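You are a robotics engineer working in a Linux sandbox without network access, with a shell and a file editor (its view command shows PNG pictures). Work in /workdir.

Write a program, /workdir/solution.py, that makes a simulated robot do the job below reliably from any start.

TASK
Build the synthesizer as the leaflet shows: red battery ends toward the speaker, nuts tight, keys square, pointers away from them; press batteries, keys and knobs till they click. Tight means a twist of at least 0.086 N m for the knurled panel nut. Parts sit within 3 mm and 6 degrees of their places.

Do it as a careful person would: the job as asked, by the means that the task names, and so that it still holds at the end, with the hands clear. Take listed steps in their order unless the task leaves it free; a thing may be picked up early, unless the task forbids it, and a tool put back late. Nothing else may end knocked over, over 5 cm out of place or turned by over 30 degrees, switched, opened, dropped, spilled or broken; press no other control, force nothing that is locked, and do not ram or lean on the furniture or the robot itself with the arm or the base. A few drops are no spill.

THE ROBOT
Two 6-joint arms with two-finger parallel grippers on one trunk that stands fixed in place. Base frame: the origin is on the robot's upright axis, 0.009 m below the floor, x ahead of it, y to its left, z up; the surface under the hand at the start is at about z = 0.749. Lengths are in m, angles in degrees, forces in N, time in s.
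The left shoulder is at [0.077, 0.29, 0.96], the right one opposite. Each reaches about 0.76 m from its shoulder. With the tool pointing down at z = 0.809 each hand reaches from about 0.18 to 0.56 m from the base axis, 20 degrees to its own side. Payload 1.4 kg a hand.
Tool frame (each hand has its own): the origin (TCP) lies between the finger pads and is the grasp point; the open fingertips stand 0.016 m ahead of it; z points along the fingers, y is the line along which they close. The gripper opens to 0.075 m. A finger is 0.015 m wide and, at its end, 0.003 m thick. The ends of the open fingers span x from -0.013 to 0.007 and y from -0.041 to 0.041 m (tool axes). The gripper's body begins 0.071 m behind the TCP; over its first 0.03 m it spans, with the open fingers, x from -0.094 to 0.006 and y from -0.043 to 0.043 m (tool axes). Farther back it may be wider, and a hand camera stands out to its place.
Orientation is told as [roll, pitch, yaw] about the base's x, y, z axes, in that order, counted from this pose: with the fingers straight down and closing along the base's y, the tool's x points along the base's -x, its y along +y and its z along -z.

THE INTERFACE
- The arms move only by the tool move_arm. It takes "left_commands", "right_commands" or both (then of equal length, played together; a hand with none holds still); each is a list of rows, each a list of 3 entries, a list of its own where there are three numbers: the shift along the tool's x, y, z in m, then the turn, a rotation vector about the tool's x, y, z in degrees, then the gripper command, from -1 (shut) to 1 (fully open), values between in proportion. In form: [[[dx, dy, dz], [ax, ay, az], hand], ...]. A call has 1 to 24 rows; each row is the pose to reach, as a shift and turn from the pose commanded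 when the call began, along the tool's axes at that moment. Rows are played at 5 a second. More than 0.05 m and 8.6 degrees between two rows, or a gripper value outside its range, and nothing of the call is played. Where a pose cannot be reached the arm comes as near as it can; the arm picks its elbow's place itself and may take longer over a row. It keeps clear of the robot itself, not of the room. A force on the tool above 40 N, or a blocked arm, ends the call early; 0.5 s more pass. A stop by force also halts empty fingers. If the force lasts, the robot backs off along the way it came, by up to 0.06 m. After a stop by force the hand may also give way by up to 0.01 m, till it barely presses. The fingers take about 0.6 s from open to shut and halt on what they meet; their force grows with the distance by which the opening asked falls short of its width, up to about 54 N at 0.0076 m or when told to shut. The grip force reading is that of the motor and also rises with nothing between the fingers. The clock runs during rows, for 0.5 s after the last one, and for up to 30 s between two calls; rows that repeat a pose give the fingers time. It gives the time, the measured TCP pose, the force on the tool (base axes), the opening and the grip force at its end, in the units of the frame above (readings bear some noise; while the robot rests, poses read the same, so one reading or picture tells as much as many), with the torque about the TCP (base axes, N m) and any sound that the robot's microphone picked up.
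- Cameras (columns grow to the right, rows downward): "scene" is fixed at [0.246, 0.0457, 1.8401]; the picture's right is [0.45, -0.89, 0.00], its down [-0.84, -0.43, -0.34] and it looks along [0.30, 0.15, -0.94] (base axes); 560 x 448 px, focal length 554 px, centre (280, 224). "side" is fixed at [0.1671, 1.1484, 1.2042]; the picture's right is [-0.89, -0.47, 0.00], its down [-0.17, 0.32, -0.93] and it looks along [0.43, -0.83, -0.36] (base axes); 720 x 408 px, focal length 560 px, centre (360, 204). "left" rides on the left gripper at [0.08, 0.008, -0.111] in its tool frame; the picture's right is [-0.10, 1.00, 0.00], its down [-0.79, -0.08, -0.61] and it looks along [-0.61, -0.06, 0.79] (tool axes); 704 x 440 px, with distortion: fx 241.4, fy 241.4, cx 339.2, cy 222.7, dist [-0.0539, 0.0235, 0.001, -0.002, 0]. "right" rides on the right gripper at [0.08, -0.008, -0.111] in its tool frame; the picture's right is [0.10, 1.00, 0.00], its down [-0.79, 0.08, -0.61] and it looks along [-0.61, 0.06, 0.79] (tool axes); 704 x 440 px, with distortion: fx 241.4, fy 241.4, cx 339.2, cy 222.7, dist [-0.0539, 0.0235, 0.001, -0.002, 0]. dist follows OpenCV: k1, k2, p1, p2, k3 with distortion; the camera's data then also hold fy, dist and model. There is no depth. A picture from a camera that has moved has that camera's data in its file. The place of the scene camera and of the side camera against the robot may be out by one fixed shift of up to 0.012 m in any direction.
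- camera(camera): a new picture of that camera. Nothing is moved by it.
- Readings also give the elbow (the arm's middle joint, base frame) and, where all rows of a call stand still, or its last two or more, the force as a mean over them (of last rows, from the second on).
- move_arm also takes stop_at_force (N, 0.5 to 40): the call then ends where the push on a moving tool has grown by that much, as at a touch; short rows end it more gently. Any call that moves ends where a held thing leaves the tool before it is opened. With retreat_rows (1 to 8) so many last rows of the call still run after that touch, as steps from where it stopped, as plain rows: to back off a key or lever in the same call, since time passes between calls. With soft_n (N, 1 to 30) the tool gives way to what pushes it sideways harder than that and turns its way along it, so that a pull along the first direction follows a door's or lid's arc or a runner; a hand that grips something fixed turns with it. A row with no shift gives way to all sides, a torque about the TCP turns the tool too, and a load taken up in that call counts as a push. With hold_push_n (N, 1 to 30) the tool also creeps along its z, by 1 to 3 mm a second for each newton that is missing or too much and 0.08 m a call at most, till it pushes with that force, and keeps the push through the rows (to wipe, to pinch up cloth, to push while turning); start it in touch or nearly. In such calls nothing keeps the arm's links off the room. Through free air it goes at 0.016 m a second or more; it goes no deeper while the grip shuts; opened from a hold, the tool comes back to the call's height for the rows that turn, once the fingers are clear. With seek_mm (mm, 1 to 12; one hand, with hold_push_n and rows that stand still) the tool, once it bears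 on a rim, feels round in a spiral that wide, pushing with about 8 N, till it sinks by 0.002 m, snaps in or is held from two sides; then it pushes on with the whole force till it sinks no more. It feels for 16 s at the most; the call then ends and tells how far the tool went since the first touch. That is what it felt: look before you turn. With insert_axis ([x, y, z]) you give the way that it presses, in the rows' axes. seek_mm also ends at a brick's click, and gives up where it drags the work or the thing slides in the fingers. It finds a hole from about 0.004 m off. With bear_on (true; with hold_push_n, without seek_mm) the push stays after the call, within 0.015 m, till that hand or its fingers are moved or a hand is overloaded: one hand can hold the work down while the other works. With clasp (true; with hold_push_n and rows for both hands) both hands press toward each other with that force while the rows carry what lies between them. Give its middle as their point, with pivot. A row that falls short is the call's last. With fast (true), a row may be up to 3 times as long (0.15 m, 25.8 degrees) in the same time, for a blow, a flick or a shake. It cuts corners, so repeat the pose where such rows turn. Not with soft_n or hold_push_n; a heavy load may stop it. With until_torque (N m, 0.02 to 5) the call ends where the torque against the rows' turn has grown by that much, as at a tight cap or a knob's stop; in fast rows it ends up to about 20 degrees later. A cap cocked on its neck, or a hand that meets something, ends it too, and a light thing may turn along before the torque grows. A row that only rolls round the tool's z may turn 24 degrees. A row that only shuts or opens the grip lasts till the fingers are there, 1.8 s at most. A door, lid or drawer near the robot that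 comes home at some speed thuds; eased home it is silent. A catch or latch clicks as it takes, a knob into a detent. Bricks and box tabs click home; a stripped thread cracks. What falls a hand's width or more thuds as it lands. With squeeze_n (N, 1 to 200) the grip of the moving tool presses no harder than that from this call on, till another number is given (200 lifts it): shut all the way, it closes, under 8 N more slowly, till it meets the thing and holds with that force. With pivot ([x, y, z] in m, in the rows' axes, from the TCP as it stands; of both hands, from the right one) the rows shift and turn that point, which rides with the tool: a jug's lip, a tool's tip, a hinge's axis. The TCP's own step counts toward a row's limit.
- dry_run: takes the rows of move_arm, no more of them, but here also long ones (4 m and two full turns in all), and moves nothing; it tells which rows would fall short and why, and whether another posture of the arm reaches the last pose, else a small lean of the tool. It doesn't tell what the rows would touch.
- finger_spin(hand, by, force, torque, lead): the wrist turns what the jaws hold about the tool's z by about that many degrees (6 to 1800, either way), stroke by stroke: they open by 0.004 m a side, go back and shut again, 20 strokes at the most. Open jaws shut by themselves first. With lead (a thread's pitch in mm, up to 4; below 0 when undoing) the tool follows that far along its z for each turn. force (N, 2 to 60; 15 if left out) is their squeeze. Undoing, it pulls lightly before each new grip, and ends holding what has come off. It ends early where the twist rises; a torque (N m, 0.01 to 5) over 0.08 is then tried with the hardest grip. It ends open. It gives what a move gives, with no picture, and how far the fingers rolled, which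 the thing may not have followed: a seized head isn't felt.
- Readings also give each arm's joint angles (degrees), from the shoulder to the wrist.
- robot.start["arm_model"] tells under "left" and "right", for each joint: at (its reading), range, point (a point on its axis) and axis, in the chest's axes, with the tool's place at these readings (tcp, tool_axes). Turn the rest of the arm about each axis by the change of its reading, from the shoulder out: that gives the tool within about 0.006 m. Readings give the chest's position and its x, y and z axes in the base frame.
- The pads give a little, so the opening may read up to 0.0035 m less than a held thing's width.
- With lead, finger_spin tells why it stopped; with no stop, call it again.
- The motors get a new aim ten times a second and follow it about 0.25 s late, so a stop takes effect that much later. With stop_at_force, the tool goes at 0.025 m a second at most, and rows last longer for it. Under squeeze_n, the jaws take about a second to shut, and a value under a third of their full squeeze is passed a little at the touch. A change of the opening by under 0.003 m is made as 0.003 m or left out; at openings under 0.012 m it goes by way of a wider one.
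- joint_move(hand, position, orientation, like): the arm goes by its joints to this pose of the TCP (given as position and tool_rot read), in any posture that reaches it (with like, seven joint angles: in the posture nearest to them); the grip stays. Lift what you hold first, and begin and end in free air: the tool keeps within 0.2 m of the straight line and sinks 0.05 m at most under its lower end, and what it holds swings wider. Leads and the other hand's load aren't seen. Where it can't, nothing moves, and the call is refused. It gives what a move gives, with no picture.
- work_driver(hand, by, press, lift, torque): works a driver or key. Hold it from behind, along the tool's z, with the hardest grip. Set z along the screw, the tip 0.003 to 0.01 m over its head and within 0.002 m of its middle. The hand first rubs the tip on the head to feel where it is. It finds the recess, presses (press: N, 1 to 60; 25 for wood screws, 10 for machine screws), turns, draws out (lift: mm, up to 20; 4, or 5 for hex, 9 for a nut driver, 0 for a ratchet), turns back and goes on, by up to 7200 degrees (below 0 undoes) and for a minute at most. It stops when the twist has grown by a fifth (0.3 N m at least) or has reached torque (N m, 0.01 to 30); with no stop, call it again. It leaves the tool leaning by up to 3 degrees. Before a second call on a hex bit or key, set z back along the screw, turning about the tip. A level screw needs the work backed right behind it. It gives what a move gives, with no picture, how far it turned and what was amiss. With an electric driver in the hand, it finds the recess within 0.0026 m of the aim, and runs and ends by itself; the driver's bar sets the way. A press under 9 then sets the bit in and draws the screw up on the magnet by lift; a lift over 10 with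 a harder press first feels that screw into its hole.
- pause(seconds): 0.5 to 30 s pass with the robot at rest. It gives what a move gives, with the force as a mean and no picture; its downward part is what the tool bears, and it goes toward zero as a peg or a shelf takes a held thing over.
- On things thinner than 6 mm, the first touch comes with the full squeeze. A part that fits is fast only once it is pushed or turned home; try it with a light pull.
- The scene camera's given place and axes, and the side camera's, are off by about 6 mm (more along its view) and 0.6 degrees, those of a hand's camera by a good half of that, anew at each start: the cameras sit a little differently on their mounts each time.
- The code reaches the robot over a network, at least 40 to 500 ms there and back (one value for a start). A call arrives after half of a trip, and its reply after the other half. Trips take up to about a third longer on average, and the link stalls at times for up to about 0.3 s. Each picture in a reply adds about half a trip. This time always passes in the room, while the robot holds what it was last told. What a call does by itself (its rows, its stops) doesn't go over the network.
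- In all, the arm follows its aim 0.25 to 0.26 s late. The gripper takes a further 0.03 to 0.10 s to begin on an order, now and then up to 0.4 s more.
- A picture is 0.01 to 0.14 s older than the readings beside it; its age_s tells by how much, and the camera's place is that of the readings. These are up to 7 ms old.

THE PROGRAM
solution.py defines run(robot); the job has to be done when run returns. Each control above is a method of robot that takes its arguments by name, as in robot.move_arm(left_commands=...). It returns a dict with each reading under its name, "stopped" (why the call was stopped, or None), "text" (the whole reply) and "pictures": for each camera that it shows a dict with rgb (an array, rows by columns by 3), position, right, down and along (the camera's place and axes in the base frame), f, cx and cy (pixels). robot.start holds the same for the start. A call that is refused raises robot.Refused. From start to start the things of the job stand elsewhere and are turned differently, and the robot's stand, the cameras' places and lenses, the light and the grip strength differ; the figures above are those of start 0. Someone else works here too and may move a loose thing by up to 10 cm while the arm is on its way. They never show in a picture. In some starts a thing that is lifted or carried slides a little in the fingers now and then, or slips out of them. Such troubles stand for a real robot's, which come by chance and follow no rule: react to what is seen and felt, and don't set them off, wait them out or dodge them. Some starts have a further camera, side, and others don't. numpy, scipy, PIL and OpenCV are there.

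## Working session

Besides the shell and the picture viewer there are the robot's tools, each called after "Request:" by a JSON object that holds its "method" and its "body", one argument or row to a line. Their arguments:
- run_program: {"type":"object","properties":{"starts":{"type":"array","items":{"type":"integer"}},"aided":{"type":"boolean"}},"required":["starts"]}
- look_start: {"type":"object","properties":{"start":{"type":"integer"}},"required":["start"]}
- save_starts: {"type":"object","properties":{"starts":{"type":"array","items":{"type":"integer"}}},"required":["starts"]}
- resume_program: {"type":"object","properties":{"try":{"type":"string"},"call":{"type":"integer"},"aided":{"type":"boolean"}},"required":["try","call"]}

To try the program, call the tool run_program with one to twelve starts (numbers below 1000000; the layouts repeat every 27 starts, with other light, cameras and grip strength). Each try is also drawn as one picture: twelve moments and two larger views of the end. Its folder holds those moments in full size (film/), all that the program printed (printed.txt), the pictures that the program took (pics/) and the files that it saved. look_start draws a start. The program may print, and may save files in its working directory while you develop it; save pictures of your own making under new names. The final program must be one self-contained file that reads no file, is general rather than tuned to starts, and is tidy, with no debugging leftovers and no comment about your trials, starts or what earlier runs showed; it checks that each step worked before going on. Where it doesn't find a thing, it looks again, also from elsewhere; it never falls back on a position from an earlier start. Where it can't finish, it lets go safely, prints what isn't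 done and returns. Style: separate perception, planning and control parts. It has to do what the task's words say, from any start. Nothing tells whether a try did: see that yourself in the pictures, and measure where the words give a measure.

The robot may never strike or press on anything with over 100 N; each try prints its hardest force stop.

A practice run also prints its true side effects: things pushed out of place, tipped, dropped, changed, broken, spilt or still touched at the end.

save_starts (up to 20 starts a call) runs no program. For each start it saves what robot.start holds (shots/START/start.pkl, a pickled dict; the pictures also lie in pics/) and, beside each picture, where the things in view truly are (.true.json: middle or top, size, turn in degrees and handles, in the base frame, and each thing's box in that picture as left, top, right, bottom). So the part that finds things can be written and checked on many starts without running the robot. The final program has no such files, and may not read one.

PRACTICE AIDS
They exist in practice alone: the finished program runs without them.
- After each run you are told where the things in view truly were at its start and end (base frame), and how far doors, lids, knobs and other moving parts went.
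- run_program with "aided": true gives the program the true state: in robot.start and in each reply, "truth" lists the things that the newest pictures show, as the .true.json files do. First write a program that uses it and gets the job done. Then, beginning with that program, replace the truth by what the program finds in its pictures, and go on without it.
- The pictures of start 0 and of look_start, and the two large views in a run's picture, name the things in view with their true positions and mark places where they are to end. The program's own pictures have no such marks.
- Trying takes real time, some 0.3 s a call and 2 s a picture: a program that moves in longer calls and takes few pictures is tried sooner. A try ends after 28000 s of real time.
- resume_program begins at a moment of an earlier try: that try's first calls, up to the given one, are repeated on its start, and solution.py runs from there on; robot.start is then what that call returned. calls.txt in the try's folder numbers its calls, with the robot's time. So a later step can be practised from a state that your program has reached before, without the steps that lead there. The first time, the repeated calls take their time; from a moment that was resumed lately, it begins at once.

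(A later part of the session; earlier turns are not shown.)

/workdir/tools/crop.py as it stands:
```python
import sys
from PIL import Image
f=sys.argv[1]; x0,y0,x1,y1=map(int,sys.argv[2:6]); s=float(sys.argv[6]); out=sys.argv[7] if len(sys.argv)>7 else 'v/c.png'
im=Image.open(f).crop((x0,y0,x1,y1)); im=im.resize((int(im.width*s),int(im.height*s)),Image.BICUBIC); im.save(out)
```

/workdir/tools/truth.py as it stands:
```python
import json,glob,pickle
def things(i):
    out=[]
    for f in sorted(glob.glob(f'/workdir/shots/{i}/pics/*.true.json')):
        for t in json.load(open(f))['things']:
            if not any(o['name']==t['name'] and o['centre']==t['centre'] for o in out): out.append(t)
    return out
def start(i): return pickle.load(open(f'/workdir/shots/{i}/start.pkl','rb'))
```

```bash
cd /workdir; ls -R runs/003_start0 | head -70; cut -c1-600 runs/003_start0/printed.txt | head -60; cat runs/003_start0/calls.txt | cut -c1-200 | head
```

```text
runs/003_start0:
calls.txt
film
film.png
log.pkl
pics
printed.txt
solution.py

runs/003_start0/film:
00_0s.png
01_0s.png
02_6s.png
03_6s.png
04_11s.png
05_11s.png
06_17s.png
07_17s.png
08_23s.png
09_23s.png
10_26s.png
11_26s.png

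runs/003_start0/pics:
000_left.json
000_left.png
000_right.json
000_right.png
000_scene.json
000_scene.png
000_side.json
000_side.png
002_left.json
002_left.png
007_left.json
007_left.png
008_side.json
008_side.png
010_left.json
010_left.png
012_left.json
012_left.png
015_left.json
015_left.png
016_side.json
016_side.png
020_left.json
020_left.png
021_side.json
021_side.png
023_right.json
023_right.png
025_right.json
025_right.png
028_right.json
028_right.png
030_right.json
030_right.png
032_right.json
032_right.png
['Refused', 'start']
dict_keys(['stopped', 'text', 'time', 'left_position', 'left_tool_rot', 'left_wrist_force', 'left_ft_torque', 'left_opening', 'left_grasp_force', 'left_joint angles', 'left_elbow', 'right_position', 'right_tool_rot', 'right_wrist_force', 'right_ft_torque', 'right_opening', 'right_grasp_force', 'right_joint angles', 'right_elbow', 'chest position', 'chest axes', 'truth', 'pictures', 'arm_model'])
[{'name': 'synthesizer plinth', 'centre': [0.487, 0.237, 0.782], 'size': [0.26, 0.08, 0.066], 'yaw': 44.0, 'tilt': 0, 'foot_top_z': [0.749, 0.815]}, {'name': 'speaker', 'centre': [0.47, 0.462, 0.767], 'size': [0.04, 0.04, 0.02], 'yaw': -3.0, 'tilt': 0, 'foot_top_z': [0.757, 0.777]}, {'name': 'circuit board', 'centre': [0.67, 0.607, 0.776], 'size': [0.252, 0.058, 0.024], 'yaw': 97.0, 'tilt': 7, 'foot_top_z': [0.749, 0.804]}, {'name': 'front panel', 'centre': [0.611, -0.097, 0.769], 'size': [0.252, 0.058, 0.003], 'yaw': -98.0, 'tilt': 0, 'foot_top_z': [0.767, 0.77]}, {'name': 'battery', 'centre'
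GO left [0.4  0.25 0.93] [0, 0, 0] real 1.03 [] 1.9 [0.3962, 0.2492, 0.9302] [0.0, 0.0, 0.1] [-3.7, -0.1, -0.7] [7.6, 25.3, 0.0, 84.8, 69.9, 90.0, 7.7] None
time: 1.9
left_position: [0.3962, 0.2492, 0.9302]
left_tool_rot: [0.0, 0.0, 0.1]
left_wrist_force: [-3.7, -0.1, -0.7]
left_ft_torque: [0.0, 0.01, -0.02]
left_opening: 0.0751
left_grasp_force: 0.1
left_joint angles: [7.6, 25.3, 0.0, 84.8, 69.9, 90.0, 7.7]
left_elbow: [0.192, 0.282, 1.1989]
right_position: [0.2653, -0.0664, 0.9725]
right_tool_rot: [0.0, -0.3, 0.2]
right_wrist_force: [-0.2, 0.7, 0.4]
right_ft_torque: [-0.01, 0.02, -0.02]
right_opening: 0.0751
right_grasp_force: 0.1
right_joint angles: [43.3, 15.1, 0.0, 89.2, 75.6, 90.2, 43.1]
right_elbow: [0.1251, -0.2391, 1.215]
left joints allow a turn about the tool's z of: [130.0, -110.0]
chest position: [-0.0001, 0.0003, 0.9599]
chest axes: [[1.0, 0.0, 0.0], [0.0, 1.0, 0.0], [0.0, 0.0, 1.0]]
CAM 0.64 ['stopped', 'text', 'taken', 'truth', 'pictures'] taken
GO left [0.4  0.25 0.93] [0, 0, 0] real 0.47 [] 2.9 [0.3964, 0.2493, 0.9302] [0.0, 0.0, 0.1] [-2.5, -0.7, 0.1] [7.6, 25.3, 0.0, 84.8, 69.8, 90.0, 7.7] None
GO left [0.4  0.25 0.93] [0, 0, 0] real 0.45 [] 3.8 [0.3964, 0.2493, 0.9302] [0.0, 0.0, 0.1] [-2.9, 0.3, 0.0] [7.6, 25.3, 0.0, 84.8, 69.8, 90.0, 7.7] None
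GO left [0.487 0.237 0.86 ] [0, 0, -46] real 1.11 [] 5.8 [0.4837, 0.2398, 0.8635] [0.2, -0.1, -45.4] [0.1, 0.3, 0.6] [11.4, 47.0, 0.0, 65.1, 67.7, 90.1, -33.9] None
CAM 0.73 ['stopped', 'text', 'taken', 'truth', 'pictures'] taken
CAM 0.48 ['stopped', 'text', 'taken', 'truth', 'pictures'] taken
GO left [0.487 0.237 0.83 ] [0, 0, -46] real 0.62 [] 7.5 [0.4881, 0.2382, 0.837] [0.6, -0.7, -45.4] [1.5, 0.0, -0.1] [11.5, 48.8, 0.0, 67.9, 62.4, 90.1, -33.9] None
CAM 0.56 ['stopped', 'text', 'taken', 'truth', 'pictures'] taken
GO left [0.5 0.5 0.9] [0, 0, 0] real 1.37 [] 10.2 [0.4967, 0.4612, 0.8918] [0.4, -0.5, -7.2] [-4.1, -2.1, -0.5] [-17.9, 63.4, 0.0, 28.0, 88.0, 90.2, -25.1] None
CAM 0.64 ['stopped', 'text', 'taken', 'truth', 'pictures'] taken
GO left [0.66 0.6  0.86] [0, 0, 0] real 0.51 [] 11.3 [0.4989, 0.4616, 0.8906] [0.5, -0.7, -7.3] [-2.8, -1.0, -0.6] [-17.9, 64.4, 0.0, 26.2, 88.6, 90.2, -25.1] None
CAM 0.65 ['stopped', 'text', 'taken', 'truth', 'pictures'] taken
CAM 0.45 ['stopped', 'text', 'taken', 'truth', 'pictures'] taken
GO left [0.45 0.3  0.96] [0, 0, 0] real 1.71 [] 15.0 [0.2587, 0.1858, 0.986] [-0.5, -0.7, -7.2] [0.8, -0.5, 0.6] [26.1, -1.2, 0.0, 104.3, 76.1, 89.8, 18.9] None
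GO left [0.62 0.3  0.93] [0, -30, 0] real 0.97 [] 16.9 [0.4227, 0.1646, 0.9617] [-0.3, -30.9, -6.7] [-0.2, 0.0, -0.1] [22.2, 7.3, 0.0, 103.5, 39.2, 97.7, 13.4] None
CAM 0.85 ['stopped', 'text', 'taken', 'truth', 'pictures'] taken
CAM 0.47 ['stopped', 'text', 'taken', 'truth', 'pictures'] taken
GO right [ 0.5  -0.05  0.86] [0, 0, 0] real 1.28 [] 19.6 [0.4699, -0.0466, 0.8786] [1.0, -3.0, 0.1] [-3.9, -2.6, -1.5] [29.3, 65.1, 0.0, 27.2, 84.5, 90.6, 29.2] None
CAM 0.69 ['stopped', 'text', 'taken', 'truth', 'pictures'] taken
GO right [ 0.6  -0.09  0.82] [0, 0, 0] real 0.65 [] 20.9 [0.4762, -0.0511, 0.876] [1.5, -3.2, -0.3] [-0.3, 0.6, 0.3] [28.5, 66.1, 0.0, 25.9, 84.4, 90.2, 28.7] None
CAM 0.55 ['stopped', 'text', 'taken', 'truth', 'pictures'] taken
GO right [0.44 0.05 0.82] [0, 0, 0] real 0.95 [] 22.8 [0.3795, 0.0162, 0.8681] [-0.2, 0.5, 0.3] [2.4, 1.8, 0.4] [41.0, 53.4, 0.0, 52.5, 74.6, 89.8, 40.7] None
CAM 0.64 ['stopped', 'text', 'taken', 'truth', 'pictures'] taken
GO right [0.44 0.05 0.82] [0, 0, 0] real 0.71 [] 24.3 [0.3805, 0.0174, 0.8693] [0.1, 0.0, 0.1] [2.2, 1.9, 0.7] [41.0, 53.0, 0.0, 52.8, 74.1, 89.9, 40.9] None
CAM 0.56 ['stopped', 'text', 'taken', 'truth', 'pictures'] taken
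GO right [0.44 0.05 0.82] [0, 0, 0] real 0.59 [] 25.6 [0.3798, 0.0164, 0.8696] [0.0, 0.2, 0.1] [-0.2, 1.1, -0.2] [41.0, 53.0, 0.0, 52.9, 74.3, 89.9, 40.9] None
CAM 0.55 ['stopped', 'text', 'taken', 'truth', 'pictures'] taken
time: 25.6
left_position: [0.4227, 0.1646, 0.9618]
left_tool_rot: [-0.3, -30.9, -6.7]
left_wrist_force: [-0.1, 0.0, 0.3]
left_mean force: [-0.31, 0.09, 0.29]
left_ft_torque: [0.01, 0.02, 0.01]
left_opening: 0.0751
left_grasp_force: 0.0
left_joint angles: [22.3, 7.3, 0.0, 103.5, 39.2, 97.6, 13.4]
1 1.9 s move_arm
2 2.0 s camera
3 2.9 s move_arm
4 3.8 s move_arm
5 5.8 s move_arm
6 6.0 s camera
7 6.3 s camera
8 7.5 s move_arm
9 7.6 s camera
10 10.2 s move_arm
```

View /workdir/runs/003_start0/film.png

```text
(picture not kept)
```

```bash
cd /workdir; python3 tools/crop.py runs/003_start0/pics/007_left.png 130 0 570 330 3 v/a.png;  python3 tools/crop.py runs/003_start0/pics/020_left.png 0 0 704 440 2 v/b.png; python3 tools/crop.py runs/003_start0/pics/008_side.png 250 0 560 280 3.5 v/c.png
```

```text
(no output)
```

View /workdir/v/a.png

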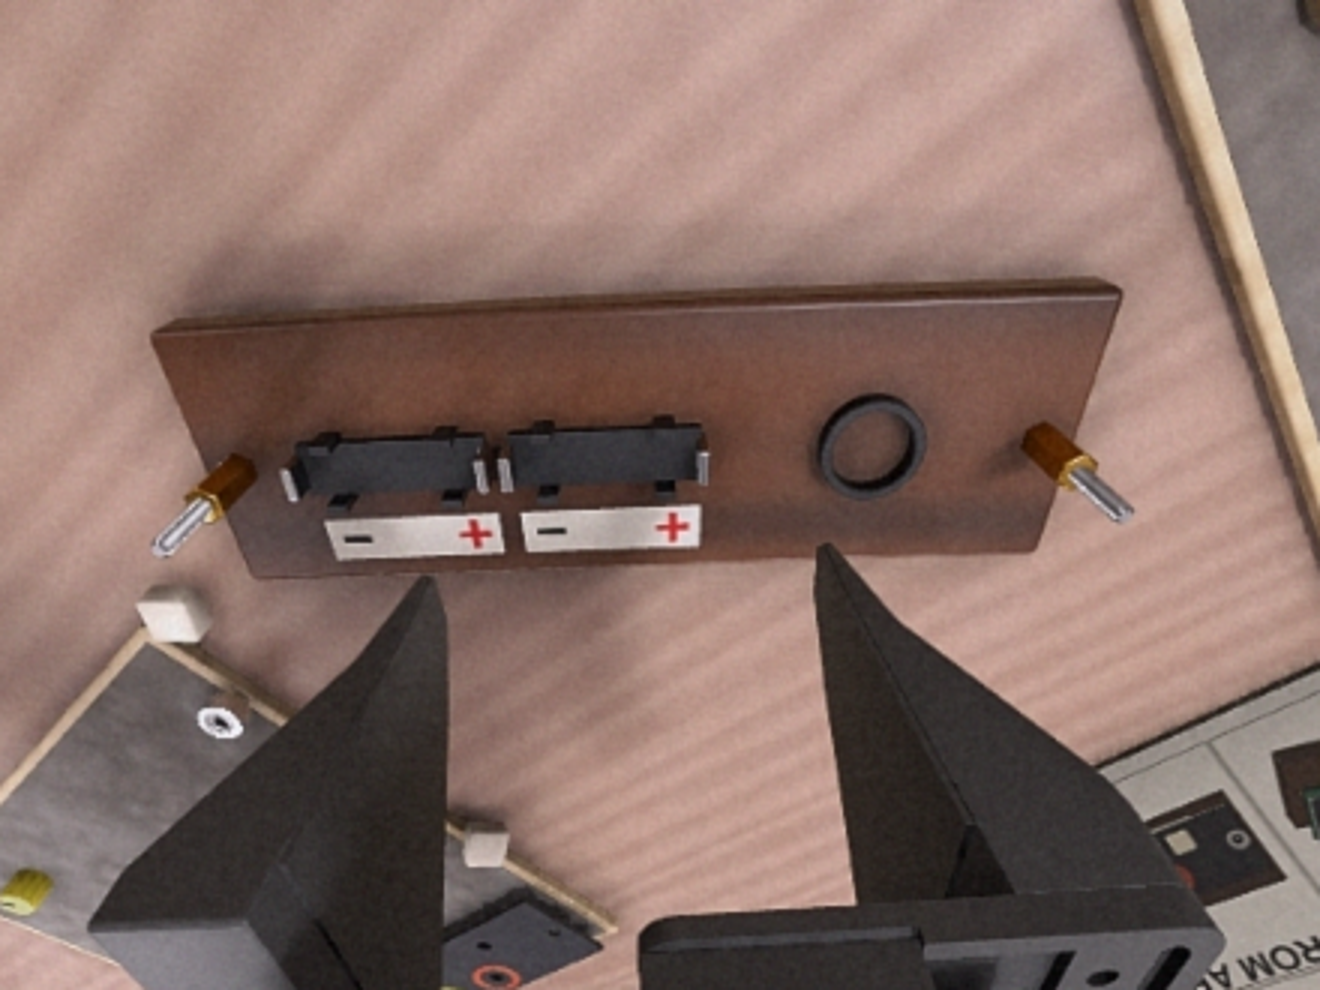

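View /workdir/v/b.png

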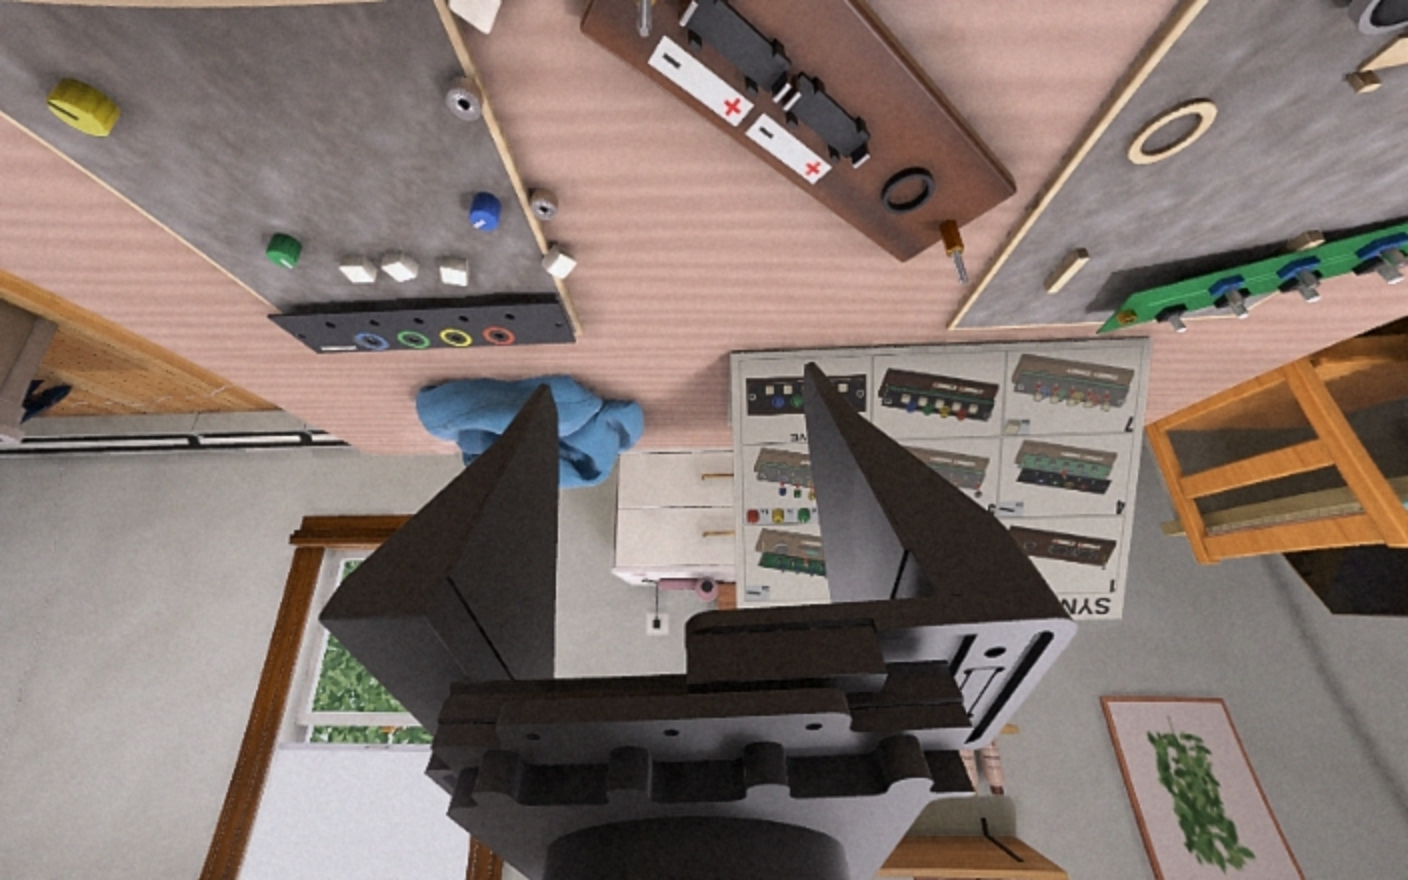

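View /workdir/v/c.png

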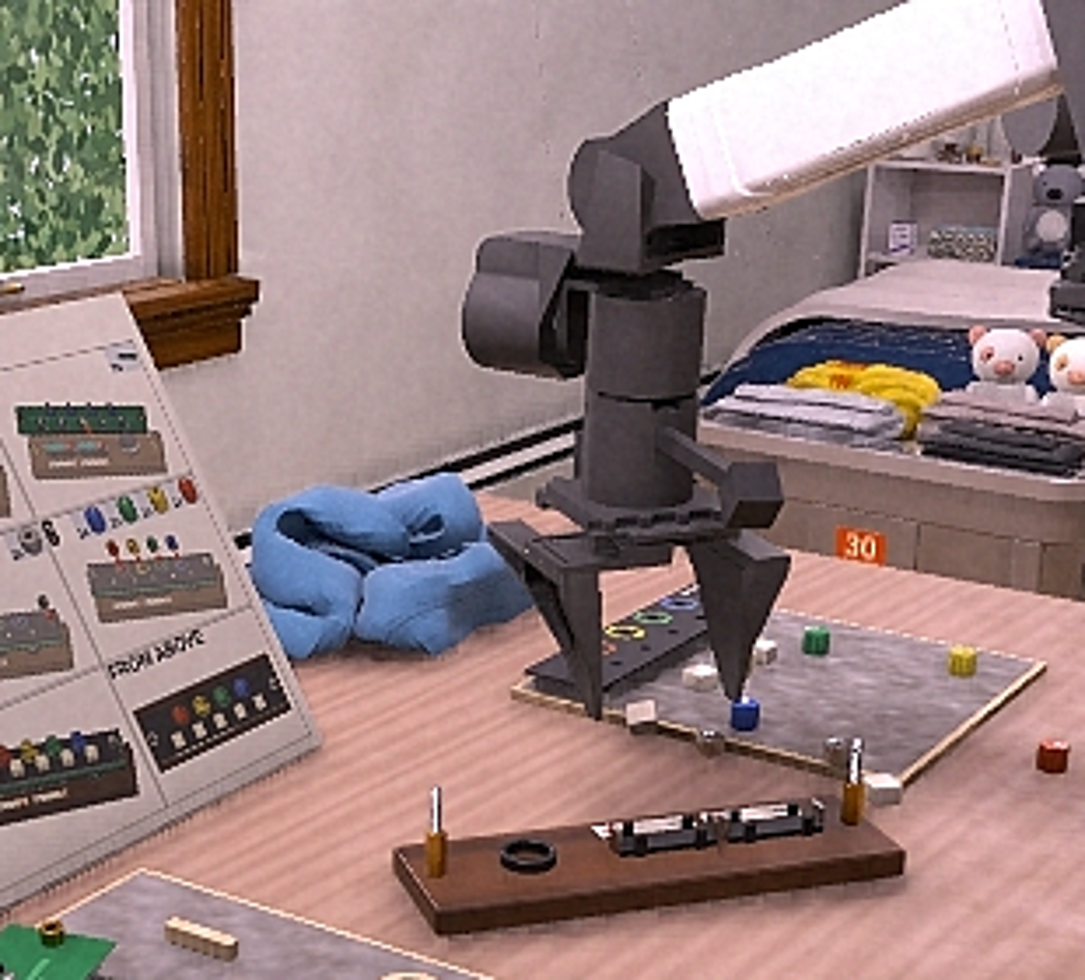

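Request:
{"method": "save_starts", "body": {
  "starts": [27,28,29,30,54,55,1000,1001,1002,1003,1004,1005,1006,1007,1008,1009,1010,1011,1012,1013]
}}

```text
shots/27: start.pkl, pics/000_scene.true.json, pics/000_right.true.json, pics/000_left.true.json, pics/000_side.true.json
shots/28: start.pkl, pics/000_scene.true.json, pics/000_right.true.json, pics/000_left.true.json, pics/000_side.true.json
shots/29: start.pkl, pics/000_scene.true.json, pics/000_right.true.json, pics/000_left.true.json, pics/000_side.true.json
shots/30: start.pkl, pics/000_scene.true.json, pics/000_right.true.json, pics/000_left.true.json, pics/000_side.true.json
shots/54: start.pkl, pics/000_scene.true.json, pics/000_right.true.json, pics/000_left.true.json, pics/000_side.true.json
shots/55: start.pkl, pics/000_scene.true.json, pics/000_right.true.json, pics/000_left.true.json, pics/000_side.true.json
shots/1000: start.pkl, pics/000_scene.true.json, pics/000_right.true.json, pics/000_left.true.json, pics/000_side.true.json
shots/1001: start.pkl, pics/000_scene.true.json, pics/000_right.true.json, pics/000_left.true.json, pics/000_side.true.json
shots/1002: start.pkl, pics/000_scene.true.json, pics/000_right.true.json, pics/000_left.true.json, pics/000_side.true.json
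shots/1003: start.pkl, pics/000_scene.true.json, pics/000_right.true.json, pics/000_left.true.json, pics/000_side.true.json
shots/1004: start.pkl, pics/000_scene.true.json, pics/000_right.true.json, pics/000_left.true.json, pics/000_side.true.json
shots/1005: start.pkl, pics/000_scene.true.json, pics/000_right.true.json, pics/000_left.true.json, pics/000_side.true.json
shots/1006: start.pkl, pics/000_scene.true.json, pics/000_right.true.json, pics/000_left.true.json, pics/000_side.true.json
shots/1007: start.pkl, pics/000_scene.true.json, pics/000_right.true.json, pics/000_left.true.json, pics/000_side.true.json
shots/1008: start.pkl, pics/000_scene.true.json, pics/000_right.true.json, pics/000_left.true.json, pics/000_side.true.json
shots/1009: start.pkl, pics/000_scene.true.json, pics/000_right.true.json, pics/000_left.true.json, pics/000_side.true.json
shots/1010: start.pkl, pics/000_scene.true.json, pics/000_right.true.json, pics/000_left.true.json, pics/000_side.true.json
shots/1011: start.pkl, pics/000_scene.true.json, pics/000_right.true.json, pics/000_left.true.json, pics/000_side.true.json
shots/1012: start.pkl, pics/000_scene.true.json, pics/000_right.true.json, pics/000_left.true.json, pics/000_side.true.json
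shots/1013: start.pkl, pics/000_scene.true.json, pics/000_right.true.json, pics/000_left.true.json, pics/000_side.true.json
```

```bash
cd /workdir; python3 - <<'E'
import sys; sys.path.insert(0,'tools')
from truth import *
for i in [0,27,54,1,28,55,1000]:
    s=start(i);p=s['pictures']
    print(i, list(p), p['scene']['position'], p['left']['f'],p['left']['cx'],p['left']['dist'], s['left_position'])
    print('   ',[(t['name'][:5],*t['centre'],int(t['yaw']),t['tilt']) for t in things(i)])
for i in range(1000,1014):
    s=start(i);p=s['pictures']
    print(i,i%27,list(p),[(t['name'],t['tilt']) for t in things(i) if t['tilt']>10])
E
```

```text
0 ['scene', 'right', 'left', 'side'] [0.246  0.0457 1.8401] 241.4 339.2 [-0.0539  0.0235  0.001  -0.002   0.    ] [0.3021, 0.1386, 0.9726]
    [('synth', 0.487, 0.237, 0.782, 44, 0), ('speak', 0.47, 0.462, 0.767, -3, 0), ('circu', 0.67, 0.607, 0.776, 97, 7), ('front', 0.611, -0.097, 0.769, -98, 0), ('batte', 0.419, 0.572, 0.756, -27, 9), ('batte', 0.529, 0.625, 0.767, 77, 8), ('knurl', 0.439, 0.051, 0.764, -71, 0), ('knurl', 0.516, 0.058, 0.756, 105, 0), ('key c', 0.541, -0.069, 0.764, 7, 0), ('key c', 0.536, -0.102, 0.764, -100, 0), ('key c', 0.405, 0.077, 0.756, -139, 0), ('key c', 0.554, -0.032, 0.764, 61, 0), ('key c', 0.564, 0.047, 0.761, -159, 30), ('red k', 0.327, -0.02, 0.757, 86, 0), ('yello', 0.41, -0.142, 0.765, 109, 0), ('green', 0.508, -0.137, 0.765, -87, 0)]
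27 ['scene', 'right', 'left', 'side'] [0.1757 0.1237 1.8351] 241.4 339.2 [-0.0539  0.0235  0.001  -0.002   0.    ] [0.2998, 0.1444, 0.9727]
    [('synth', 0.487, 0.237, 0.782, 44, 0), ('speak', 0.47, 0.462, 0.767, -3, 0), ('circu', 0.67, 0.607, 0.776, 97, 7), ('front', 0.611, -0.097, 0.769, -98, 0), ('batte', 0.419, 0.572, 0.756, -27, 9), ('batte', 0.529, 0.625, 0.767, 77, 8), ('knurl', 0.439, 0.051, 0.764, -71, 0), ('knurl', 0.516, 0.058, 0.756, 105, 0), ('key c', 0.541, -0.069, 0.764, 7, 0), ('key c', 0.536, -0.102, 0.764, -100, 0), ('key c', 0.405, 0.077, 0.756, -139, 0), ('key c', 0.554, -0.032, 0.764, 61, 0), ('key c', 0.564, 0.047, 0.761, -159, 30), ('red k', 0.327, -0.02, 0.757, 86, 0), ('yello', 0.41, -0.142, 0.765, 109, 0), ('green', 0.508, -0.137, 0.765, -87, 0)]
54 ['scene', 'right', 'left', 'side'] [0.7123 0.0233 1.8397] 241.4 339.2 [-0.0539  0.0235  0.001  -0.002   0.    ] [0.3082, 0.1268, 0.9726]
    [('synth', 0.487, 0.237, 0.782, 44, 0), ('speak', 0.47, 0.462, 0.767, -3, 0), ('circu', 0.67, 0.607, 0.776, 97, 7), ('front', 0.611, -0.097, 0.769, -98, 0), ('batte', 0.419, 0.572, 0.756, -27, 9), ('batte', 0.529, 0.625, 0.767, 77, 8), ('knurl', 0.439, 0.051, 0.764, -71, 0), ('knurl', 0.516, 0.058, 0.756, 105, 0), ('key c', 0.541, -0.069, 0.764, 7, 0), ('key c', 0.536, -0.102, 0.764, -100, 0), ('key c', 0.405, 0.077, 0.756, -139, 0), ('key c', 0.554, -0.032, 0.764, 61, 0), ('key c', 0.564, 0.047, 0.761, -159, 30), ('red k', 0.327, -0.02, 0.757, 86, 0), ('yello', 0.41, -0.142, 0.765, 109, 0), ('green', 0.508, -0.137, 0.765, -87, 0)]
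1 ['scene', 'right', 'left', 'side'] [0.3135 0.4889 1.8135] 241.4 339.2 [-0.0539  0.0235  0.001  -0.002   0.    ] [0.2677, 0.452, 0.9952]
    [('synth', 0.47, 0.173, 0.775, -15, 0), ('speak', 0.555, 0.404, 0.76, 165, 0), ('circu', 0.675, 0.399, 0.768, -111, 9), ('front', 0.574, -0.118, 0.762, -101, 0), ('batte', 0.544, 0.566, 0.757, 64, 9), ('batte', 0.457, 0.389, 0.757, -177, 9), ('knurl', 0.35, -0.159, 0.757, -2, 0), ('knurl', 0.336, -0.047, 0.75, 86, 90), ('key c', 0.522, -0.093, 0.757, 119, 0), ('key c', 0.402, 0.06, 0.752, 64, 29), ('key c', 0.528, -0.043, 0.757, 105, 0), ('key c', 0.486, -0.152, 0.757, -101, 0), ('key c', 0.476, -0.201, 0.757, -101, 0), ('red k', 0.503, 0.049, 0.751, 175, 90), ('yello', 0.269, -0.109, 0.75, -107, 0), ('green', 0.468, -0.06, 0.758, -65, 0)]
28 ['scene', 'right', 'left', 'side'] [0.3079 0.5258 1.7995] 241.4 339.2 [-0.0539  0.0235  0.001  -0.002   0.    ] [0.269, 0.4534, 1.0114]
    [('synth', 0.47, 0.173, 0.775, -15, 0), ('speak', 0.555, 0.404, 0.76, 165, 0), ('circu', 0.675, 0.399, 0.768, -111, 9), ('front', 0.574, -0.118, 0.762, -101, 0), ('batte', 0.544, 0.566, 0.757, 64, 9), ('batte', 0.457, 0.389, 0.757, -177, 9), ('knurl', 0.35, -0.159, 0.757, -2, 0), ('knurl', 0.336, -0.047, 0.75, 86, 90), ('key c', 0.522, -0.093, 0.757, 119, 0), ('key c', 0.402, 0.059, 0.752, 64, 29), ('key c', 0.528, -0.043, 0.757, 105, 0), ('key c', 0.486, -0.152, 0.757, -101, 0), ('key c', 0.476, -0.201, 0.757, -101, 0), ('red k', 0.503, 0.049, 0.751, 175, 90), ('yello', 0.269, -0.11, 0.75, -107, 0), ('green', 0.468, -0.06, 0.758, -65, 0)]
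55 ['scene', 'right', 'left', 'side'] [0.1971 0.1062 1.8343] 241.4 339.2 [-0.0539  0.0235  0.001  -0.002   0.    ] [0.3061, 0.1313, 0.9656]
    [('synth', 0.47, 0.173, 0.775, -15, 0), ('speak', 0.555, 0.404, 0.76, 165, 0), ('circu', 0.675, 0.399, 0.768, -111, 9), ('front', 0.574, -0.118, 0.762, -101, 0), ('batte', 0.544, 0.566, 0.757, 64, 9), ('batte', 0.457, 0.389, 0.757, -177, 9), ('knurl', 0.35, -0.159, 0.757, -2, 0), ('knurl', 0.336, -0.047, 0.75, 86, 90), ('key c', 0.522, -0.093, 0.757, 119, 0), ('key c', 0.402, 0.059, 0.752, 64, 29), ('key c', 0.528, -0.043, 0.757, 105, 0), ('key c', 0.486, -0.152, 0.757, -101, 0), ('key c', 0.476, -0.201, 0.757, -101, 0), ('red k', 0.503, 0.049, 0.751, 175, 90), ('yello', 0.269, -0.11, 0.75, -107, 0), ('green', 0.468, -0.06, 0.758, -65, 0)]
1000 ['scene', 'right', 'left', 'side'] [0.8667 0.1609 2.146 ] 241.4 339.2 [-0.0539  0.0235  0.001  -0.002   0.    ] [0.3208, 0.0943, 0.9668]
    [('synth', 0.47, 0.173, 0.775, -15, 0), ('speak', 0.555, 0.404, 0.76, 165, 0), ('circu', 0.675, 0.399, 0.768, -111, 9), ('front', 0.574, -0.118, 0.762, -101, 0), ('batte', 0.544, 0.566, 0.757, 64, 9), ('batte', 0.457, 0.389, 0.757, -177, 9), ('knurl', 0.35, -0.159, 0.757, -2, 0), ('knurl', 0.336, -0.047, 0.75, 86, 90), ('key c', 0.522, -0.093, 0.757, 119, 0), ('key c', 0.402, 0.06, 0.752, 64, 29), ('key c', 0.528, -0.043, 0.757, 105, 0), ('key c', 0.486, -0.152, 0.757, -101, 0), ('key c', 0.476, -0.201, 0.757, -101, 0), ('red k', 0.503, 0.049, 0.751, 175, 90), ('yello', 0.269, -0.109, 0.75, -107, 0), ('green', 0.468, -0.06, 0.758, -65, 0)]
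1000 1 ['scene', 'right', 'left', 'side'] [('knurled panel nut', 90), ('key cap', 29), ('red knob', 90)]
1001 2 ['scene', 'right', 'left', 'side'] [('key cap', 33)]
1002 3 ['scene', 'right', 'left', 'side'] [('battery', 144), ('key cap', 41)]
1003 4 ['scene', 'right', 'left', 'side'] []
1004 5 ['scene', 'right', 'left', 'side'] []
1005 6 ['scene', 'right', 'left', 'side'] [('battery', 90), ('knurled panel nut', 90)]
1006 7 ['scene', 'right', 'left', 'side'] []
1007 8 ['scene', 'right', 'left', 'side'] []
1008 9 ['scene', 'right', 'left', 'side'] [('key cap', 90)]
1009 10 ['scene', 'right', 'left', 'side'] []
1010 11 ['scene', 'right', 'left', 'side'] [('green knob', 90)]
1011 12 ['scene', 'right', 'left', 'side'] [('red knob', 90), ('yellow knob', 86)]
1012 13 ['scene', 'right', 'left', 'side'] [('speaker', 49)]
1013 14 ['scene', 'right', 'left', 'side'] [('speaker', 49), ('battery', 36)]
```

```bash
cd /workdir; cat > tools/kin0.py <<'E'
import sys; sys.path.insert(0,'/workdir/tools')
from truth import *
import numpy as np
from scipy.spatial.transform import Rotation as Rot
np.set_printoptions(precision=4,suppress=True,linewidth=150)
def chain(m,q):
    R=np.eye(3);t=np.zeros(3);P=[];A=[]
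    for j in range(7):
        a=np.array(m['axis'][j]);p=np.array(m['point'][j])
        P.append(R@p+t);A.append(R@a)
        if np.linalg.norm(a)==0: continue
        r=Rot.from_rotvec(a/np.linalg.norm(a)*np.radians(q[j]-m['at'][j])).as_matrix()
        t=t+R@(p-r@p);R=R@r
    return np.array(P),np.array(A),R@np.array(m['tcp'])+t,R@np.array(m['tool_axes']).T
if __name__=='__main__':
  for i in (0,5):
    for h in ('left','right'):
        m=start(i)['arm_model'][h]
        P,A,t,R=chain(m,[0,0,0,0,0,90,0])
        print(i,h);print(np.hstack([P,A]),t,R.ravel())
  L=pickle.load(open('/workdir/runs/003_start0/log.pkl','rb'))
  R0=np.diag([-1.,1,-1])
  for r in L:
    if 'time' in r:
      for h in ('left','right'):
        m=start(0)['arm_model'][h]
        P,A,t,R=chain(m,r[h+'_joint angles'])
        print(h,(t+r['chest position']-r[h+'_position'])*1000, Rot.from_matrix(R@R0).as_euler('xyz',degrees=True)-r[h+'_tool_rot'],end=' ')
      print()
E
python3 tools/kin0.py
```

```text
0 left
[[ 0.06    0.3    -0.0409  0.      0.     -1.    ]
 [ 0.08    0.3    -0.     -0.      1.      0.    ]
 [ 0.08    0.3    -0.      0.      0.      0.    ]
 [ 0.08    0.3     0.264  -0.      1.      0.    ]
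 [ 0.02    0.3     0.5089 -0.      1.      0.    ]
 [-0.0196  0.3     0.5829 -1.     -0.     -0.    ]
 [ 0.0199  0.3     0.6182  0.     -0.0001 -1.    ]] [0.064  0.3001 0.7493] [ 1.     -0.     -0.      0.      1.      0.0001 -0.     -0.0001  1.    ]
0 right
[[ 0.06   -0.3    -0.0409  0.      0.      1.    ]
 [ 0.0799 -0.3     0.     -0.      1.      0.    ]
 [ 0.0799 -0.3     0.      0.      0.      0.    ]
 [ 0.08   -0.2999  0.264  -0.      1.      0.    ]
 [ 0.0199 -0.3     0.5089 -0.      1.      0.    ]
 [-0.0196 -0.3     0.583   1.      0.      0.0001]
 [ 0.0199 -0.3     0.6182 -0.0001 -0.      1.    ]] [ 0.0639 -0.3     0.7493] [ 1.     -0.     -0.0001  0.      1.     -0.      0.0002 -0.      1.    ]
5 left
[[ 0.06    0.3    -0.0409  0.      0.     -1.    ]
 [ 0.08    0.3     0.     -0.      1.      0.    ]
 [ 0.08    0.3     0.      0.      0.      0.    ]
 [ 0.08    0.2999  0.264  -0.      1.     -0.    ]
 [ 0.02    0.3     0.509  -0.      1.     -0.    ]
 [-0.0195  0.3     0.583  -1.     -0.      0.0001]
 [ 0.02    0.3     0.6183 -0.0001 -0.0001 -1.    ]] [0.064  0.3    0.7493] [ 1.     -0.      0.0001  0.      1.      0.0001  0.     -0.0001  1.    ]
5 right
[[ 0.06   -0.3    -0.0409  0.      0.      1.    ]
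 [ 0.08   -0.3     0.      0.      1.      0.    ]
 [ 0.08   -0.3     0.      0.      0.      0.    ]
 [ 0.08   -0.2999  0.264   0.      1.     -0.    ]
 [ 0.02   -0.2999  0.509   0.      1.      0.    ]
 [-0.0195 -0.3     0.583   1.     -0.      0.    ]
 [ 0.02   -0.3     0.6183  0.     -0.      1.    ]] [ 0.064  -0.3     0.7493] [ 1. -0.  0.  0.  1. -0. -0.  0.  1.]
left [-0.1736  0.3665  0.1984] [0.0043 0.0001 0.0012] right [-0.4939  0.2913 -0.5098] [-0.0749  0.085   0.0008] 
left [0.0422 0.211  0.1226] [-0.0091 -0.099   0.0012] right [-0.3939  0.2913 -0.5098] [-0.0749  0.085   0.0008] 
left [0.0422 0.211  0.1226] [-0.0091 -0.099   0.0012] right [-0.3939  0.2913 -0.5098] [-0.0749  0.085   0.0008] 
left [-0.3147  0.5352 -0.5532] [-0.0014 -0.0071  0.1012] right [-0.0865  0.0333 -0.5098] [-0.0749  0.085  -0.0992] 
left [-0.1502  0.4462 -0.5197] [-0.011   0.0119 -0.0015] right [-0.3939  0.2913 -0.5098] [-0.0749  0.085   0.0008] 
left [-0.1602  0.4504 -0.3876] [0.0399 0.044  0.0005] right [-0.3939  0.1913 -0.4098] [-0.0749  0.085   0.0008] 
left [-0.373   0.6923 -0.02  ] [0.0248 0.0629 0.0997] right [-0.3939  0.2913 -0.5098] [-0.0749  0.085   0.0008] 
left [-0.21    0.7459 -0.0729] [0.0557 0.0072 0.0025] right [-0.3939  0.2913 -0.5098] [-0.0749  0.085   0.0008] 
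left [ 0.0352  0.8482 -0.2504] [0.104  0.0172 0.0226] right [-0.3939  0.2913 -0.5098] [-0.0749  0.085   0.0008] 
left [-0.0646  0.5757 -0.3687] [0.0068 0.0403 0.0225] right [ 0.4544 -0.1507  0.2911] [ 0.0412 -0.0915 -0.0441] 
left [-0.301  -0.0572 -0.3687] [ 0.0068  0.0403 -0.0775] right [ 0.0063  0.815  -0.0488] [ 0.0574 -0.0591  0.0502] 
left [-0.301  -0.0572 -0.3687] [ 0.0068  0.0403 -0.0775] right [-0.2639  0.4728 -0.0992] [ 0.0283  0.004  -0.0008] 
left [-0.301  -0.0572 -0.3687] [ 0.0068  0.0403 -0.0775] right [0.0024 0.1433 0.2088] [ 0.0438 -0.0156  0.0009] 
left [-0.301  -0.0572 -0.3687] [ 0.0068  0.0403 -0.0775] right [-0.2589  0.3076 -0.3562] [-0.0527  0.0112  0.0006] 
```

```bash
cd /workdir; mkdir -p src; cat > src/kin.py <<'E'
import numpy as np
from scipy.spatial.transform import Rotation

DOWN = np.diag([-1.0, 1.0, -1.0])
def rx(a):
    c, s = np.cos(np.radians(a)), np.sin(np.radians(a)); return np.array([[1, 0, 0], [0, c, -s], [0, s, c]])
def ry(a):
    c, s = np.cos(np.radians(a)), np.sin(np.radians(a)); return np.array([[c, 0, s], [0, 1, 0], [-s, 0, c]])
def rz(a):
    c, s = np.cos(np.radians(a)), np.sin(np.radians(a)); return np.array([[c, -s, 0], [s, c, 0], [0, 0, 1]])
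def pose(R=None, p=(0, 0, 0)):
    T = np.eye(4); T[:3, 3] = p
    if R is not None: T[:3, :3] = R
    return T
def inv(T):
    return pose(T[:3, :3].T, -T[:3, :3].T @ T[:3, 3])
def rotvec(R): return Rotation.from_matrix(R).as_rotvec(degrees=True)
def from_rotvec(v): return Rotation.from_rotvec(v, degrees=True).as_matrix()
def from_rpy(r): return rz(r[2]) @ ry(r[1]) @ rx(r[0]) @ DOWN
def to_rpy(R): return Rotation.from_matrix(R @ DOWN).as_euler('xyz', degrees=True)
BASE = {'left': np.array([0.06, 0.3, 0.96]), 'right': np.array([0.06, -0.3, 0.96])}
LOW = np.array([-148, -88, 2, -88, -88, -118.]); HIGH = np.array([148, 118, 175, 88, 88, 118.])
def joints(hand, a):
    s = -1 if hand == 'left' else 1
    return np.array([s * a[0], a[1], a[3], a[4], s * (a[5] - 90), s * a[6]])
def links(hand, q):
    T = pose(rz(q[0]), BASE[hand]); out = [T]
    for R, p in ((ry(q[1]), (.02, 0, 0)), (ry(q[2]), (0, 0, .264)), (ry(q[3]), (-.06, 0, .245)), (rx(q[4]), (0, 0, .074)), (rz(q[5]), (0, 0, 0)), (None, (.044, 0, .1663))):
        T = T @ pose(R, p); out.append(T)
    return out
def fk(hand, q): return links(hand, q)[-1]
L2 = np.hypot(.06, .245); A2 = np.degrees(np.arctan2(.06, .245))
def ik(hand, T):
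    R = T[:3, :3]; W = T[:3, 3] - R @ [.044, 0, .1663] - BASE[hand]
    q1 = np.degrees(np.arctan2(W[1], W[0])); M = rz(-q1) @ R
    phi = np.degrees(np.arctan2(M[0, 2], M[2, 2])) % 360
    q5 = -np.degrees(np.arcsin(np.clip(M[1, 2], -1, 1))); q6 = np.degrees(np.arctan2(M[1, 0], M[1, 1]))
    r = np.hypot(W[0], W[1]) - .02 - .074 * np.sin(np.radians(phi)); z = W[2] - .074 * np.cos(np.radians(phi))
    c = (r * r + z * z - .264 ** 2 - L2 ** 2) / (2 * .264 * L2)
    if abs(c) > 1: return None
    e = np.arccos(c)
    q2 = np.degrees(np.arctan2(r, z) - np.arctan2(L2 * np.sin(e), .264 + L2 * c)); q3 = np.degrees(e) + A2
    return np.array([q1, q2, q3, phi - q2 - q3, q5, q6])
def margin(hand, T):
    q = ik(hand, T)
    if q is None: return -99
    return min((q - LOW).min(), (HIGH - q).min(), q[2] - 28)
E
python3 - <<'E'
import sys; sys.path.insert(0,'src')
from kin import *
np.set_printoptions(precision=3,suppress=True,linewidth=150)
q=joints('left',[22.2, 7.3, 0.0, 103.5, 39.2, 97.7, 13.4]);T=fk('left',q);print(T[:3,3],to_rpy(T[:3,:3]),q,ik('left',T))
# reach vs tilt / yaw / height
for z in (0.75,0.80,0.84,0.90):
  print('z',z)
  for yaw in (0,45,90,110):
    row=[]
    for tilt in (-45,-30,0,15,30,45,60,75):
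        ok=[r for r in np.arange(.1,.9,.005) if margin('left',pose(ry(-tilt)@rz(yaw)@DOWN,(.06+r,.3,z)))>3]
        row.append(f'{tilt}:{min(ok):.2f}-{max(ok):.3f}' if ok else f'{tilt}:none')
    print('  yaw',yaw,row)
E
```

```text
[0.423 0.165 0.962] [ -0.2   -30.882  -6.679] [-22.2   7.3 103.5  39.2  -7.7 -13.4] [-22.2   7.3 103.5  39.2  -7.7 -13.4]
z 0.75
  yaw 0 ['-45:0.10-0.270', '-30:0.10-0.350', '0:0.10-0.485', '15:0.14-0.545', '30:0.20-0.610', '45:0.26-0.665', '60:0.34-0.710', '75:0.48-0.740']
  yaw 45 ['-45:0.10-0.275', '-30:0.10-0.360', '0:0.10-0.495', '15:0.15-0.560', '30:0.21-0.620', '45:0.27-0.675', '60:0.35-0.715', '75:0.14-0.735']
  yaw 90 ['-45:0.10-0.290', '-30:0.10-0.380', '0:0.11-0.525', '15:0.17-0.590', '30:0.24-0.645', '45:0.28-0.695', '60:0.10-0.725', '75:0.10-0.735']
  yaw 110 ['-45:0.10-0.295', '-30:0.10-0.390', '0:0.13-0.540', '15:0.19-0.605', '30:0.25-0.660', '45:0.28-0.705', '60:0.10-0.730', '75:0.11-0.735']
z 0.8
  yaw 0 ['-45:0.10-0.250', '-30:0.10-0.330', '0:0.10-0.480', '15:0.10-0.540', '30:0.18-0.605', '45:0.25-0.665', '60:0.31-0.715', '75:0.44-0.745']
  yaw 45 ['-45:0.10-0.255', '-30:0.10-0.340', '0:0.10-0.490', '15:0.11-0.555', '30:0.19-0.615', '45:0.26-0.675', '60:0.31-0.720', '75:0.45-0.745']
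  yaw 90 ['-45:0.10-0.260', '-30:0.10-0.355', '0:0.10-0.520', '15:0.14-0.585', '30:0.22-0.645', '45:0.29-0.695', '60:0.10-0.735', '75:0.10-0.750']
  yaw 110 ['-45:0.10-0.265', '-30:0.10-0.365', '0:0.10-0.535', '15:0.16-0.600', '30:0.24-0.660', '45:0.30-0.705', '60:0.10-0.740', '75:0.11-0.750']
z 0.84
  yaw 0 ['-45:0.10-0.225', '-30:0.10-0.305', '0:0.10-0.470', '15:0.10-0.530', '30:0.10-0.600', '45:0.22-0.660', '60:0.30-0.715', '75:0.38-0.750']
  yaw 45 ['-45:0.10-0.225', '-30:0.10-0.310', '0:0.10-0.480', '15:0.10-0.545', '30:0.10-0.610', '45:0.23-0.670', '60:0.31-0.720', '75:0.40-0.750']
  yaw 90 ['-45:0.10-0.225', '-30:0.10-0.325', '0:0.10-0.510', '15:0.10-0.575', '30:0.17-0.640', '45:0.27-0.695', '60:0.10-0.735', '75:0.10-0.755']
  yaw 110 ['-45:0.10-0.220', '-30:0.10-0.330', '0:0.10-0.525', '15:0.10-0.590', '30:0.20-0.655', '45:0.29-0.705', '60:0.10-0.740', '75:0.11-0.755']
z 0.9
  yaw 0 ['-45:0.10-0.155', '-30:0.10-0.245', '0:0.10-0.445', '15:0.10-0.515', '30:0.10-0.580', '45:0.12-0.645', '60:0.19-0.705', '75:0.33-0.745']
  yaw 45 ['-45:0.10-0.145', '-30:0.10-0.245', '0:0.10-0.455', '15:0.10-0.525', '30:0.10-0.595', '45:0.10-0.660', '60:0.13-0.710', '75:0.34-0.750']
  yaw 90 ['-45:0.10-0.105', '-30:0.10-0.245', '0:0.10-0.485', '15:0.10-0.560', '30:0.10-0.625', '45:0.10-0.685', '60:0.10-0.730', '75:0.10-0.760']
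  yaw 110 ['-45:none', '-30:0.10-0.240', '0:0.10-0.505', '15:0.10-0.575', '30:0.10-0.640', '45:0.10-0.695', '60:0.10-0.740', '75:0.11-0.760']
```

```bash
cd /workdir; cat src/kin.py > solution.py; cat >> solution.py <<'E'
import time, pickle, os
np.set_printoptions(precision=2,suppress=True,linewidth=150)
LOG=[]
def run(robot):
    s=robot.start; TR=s['truth']; t00=time.time()
    print('wall',t00,os.getcwd(),os.cpu_count())
    rng=np.random.default_rng(1)
    st={'r':s}
    def find(n): return [t for t in TR if n in t['name']]
    def meas(h): r=st['r']; return pose(from_rpy(r[h+'_tool_rot']),r[h+'_position'])
    def go(h,T):
        if margin(h,T)<3: return False
        t=time.time()
        try: r=robot.joint_move(hand=h,position=T[:3,3].tolist(),orientation=to_rpy(T[:3,:3]).tolist())
        except robot.Refused as e: print('REFUSED',e); return False
        st['r']=r; M=meas(h)
        print('JM',h,round(time.time()-t,2),r['time'],(M[:3,3]-T[:3,3])*1000,rotvec(M[:3,:3]@T[:3,:3].T),joints(h,r[h+'_joint angles'])-ik(h,T),r[h+'_wrist_force'],r['stopped'])
        return True
    def cam(c,tag):
        st['r']=robot.pause(seconds=0.5)
        r=robot.camera(camera=c); LOG.append(dict(tag=tag,cam=c,pic=r['pictures'][c],read={k:v for k,v in st['r'].items() if k not in('pictures','truth')},truth=r['truth']))
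    def view(h,c,yaw,tilt,height,back=0.0,side=0):
        c=np.array(c); d=c-BASE[h]; az=np.degrees(np.arctan2(d[1],d[0]))
        R=rz(az)@ry(-tilt)@rx(side)@rz(yaw)@DOWN
        p=c+[0,0,height]+back*np.array([R[0,0],R[1,0],0])
        return pose(R,p)
    print(robot.dry_run(left_commands=[[[0,0,0.01],[0,0,0],1]]))
    print(robot.dry_run(left_commands=[[[-0.5,0,0.01],[0,0,0],1]]))
    go('right',pose(DOWN,(.25,-.35,.97))); print(st['r']['text'])
    P=find('plinth')[0]; n=0
    for k in range(200):
        T=view('left',np.array(P['centre'])+[*rng.uniform(-.05,.05,2),0],rng.uniform(-100,100),rng.uniform(-15,45),rng.uniform(.085,.15),rng.uniform(-.05,0),rng.uniform(-15,15))
        if go('left',T):
            cam('left','plinth'); n+=1
            if n>=16: break
    for nm in ('circuit','speaker','battery'):
        for t in find(nm):
            n=0
            for k in range(200):
                T=view('left',t['centre'],rng.uniform(-90,90),rng.uniform(-15,50),rng.uniform(.055,.07),rng.uniform(-.03,0))
                if go('left',T):
                    cam('left',nm); n+=1
                    if n>=(4 if nm!='battery' else 2): break
    go('left',pose(DOWN,(.25,.45,.97)))
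    for nm in ('panel nut','front','key cap','knob'):
        for t in find(nm):
            n=0
            for k in range(200):
                T=view('right',t['centre'],rng.uniform(-90,90),rng.uniform(-15,50),rng.uniform(.05,.06),rng.uniform(-.03,0))
                if go('right',T):
                    cam('right',nm); n+=1
                    if n>=(4 if nm=='front' or t['tilt']>10 else 1): break
    pickle.dump(LOG,open('log.pkl','wb'))
    print('wall',time.time()-t00)
E
```

```text
(no output)
```

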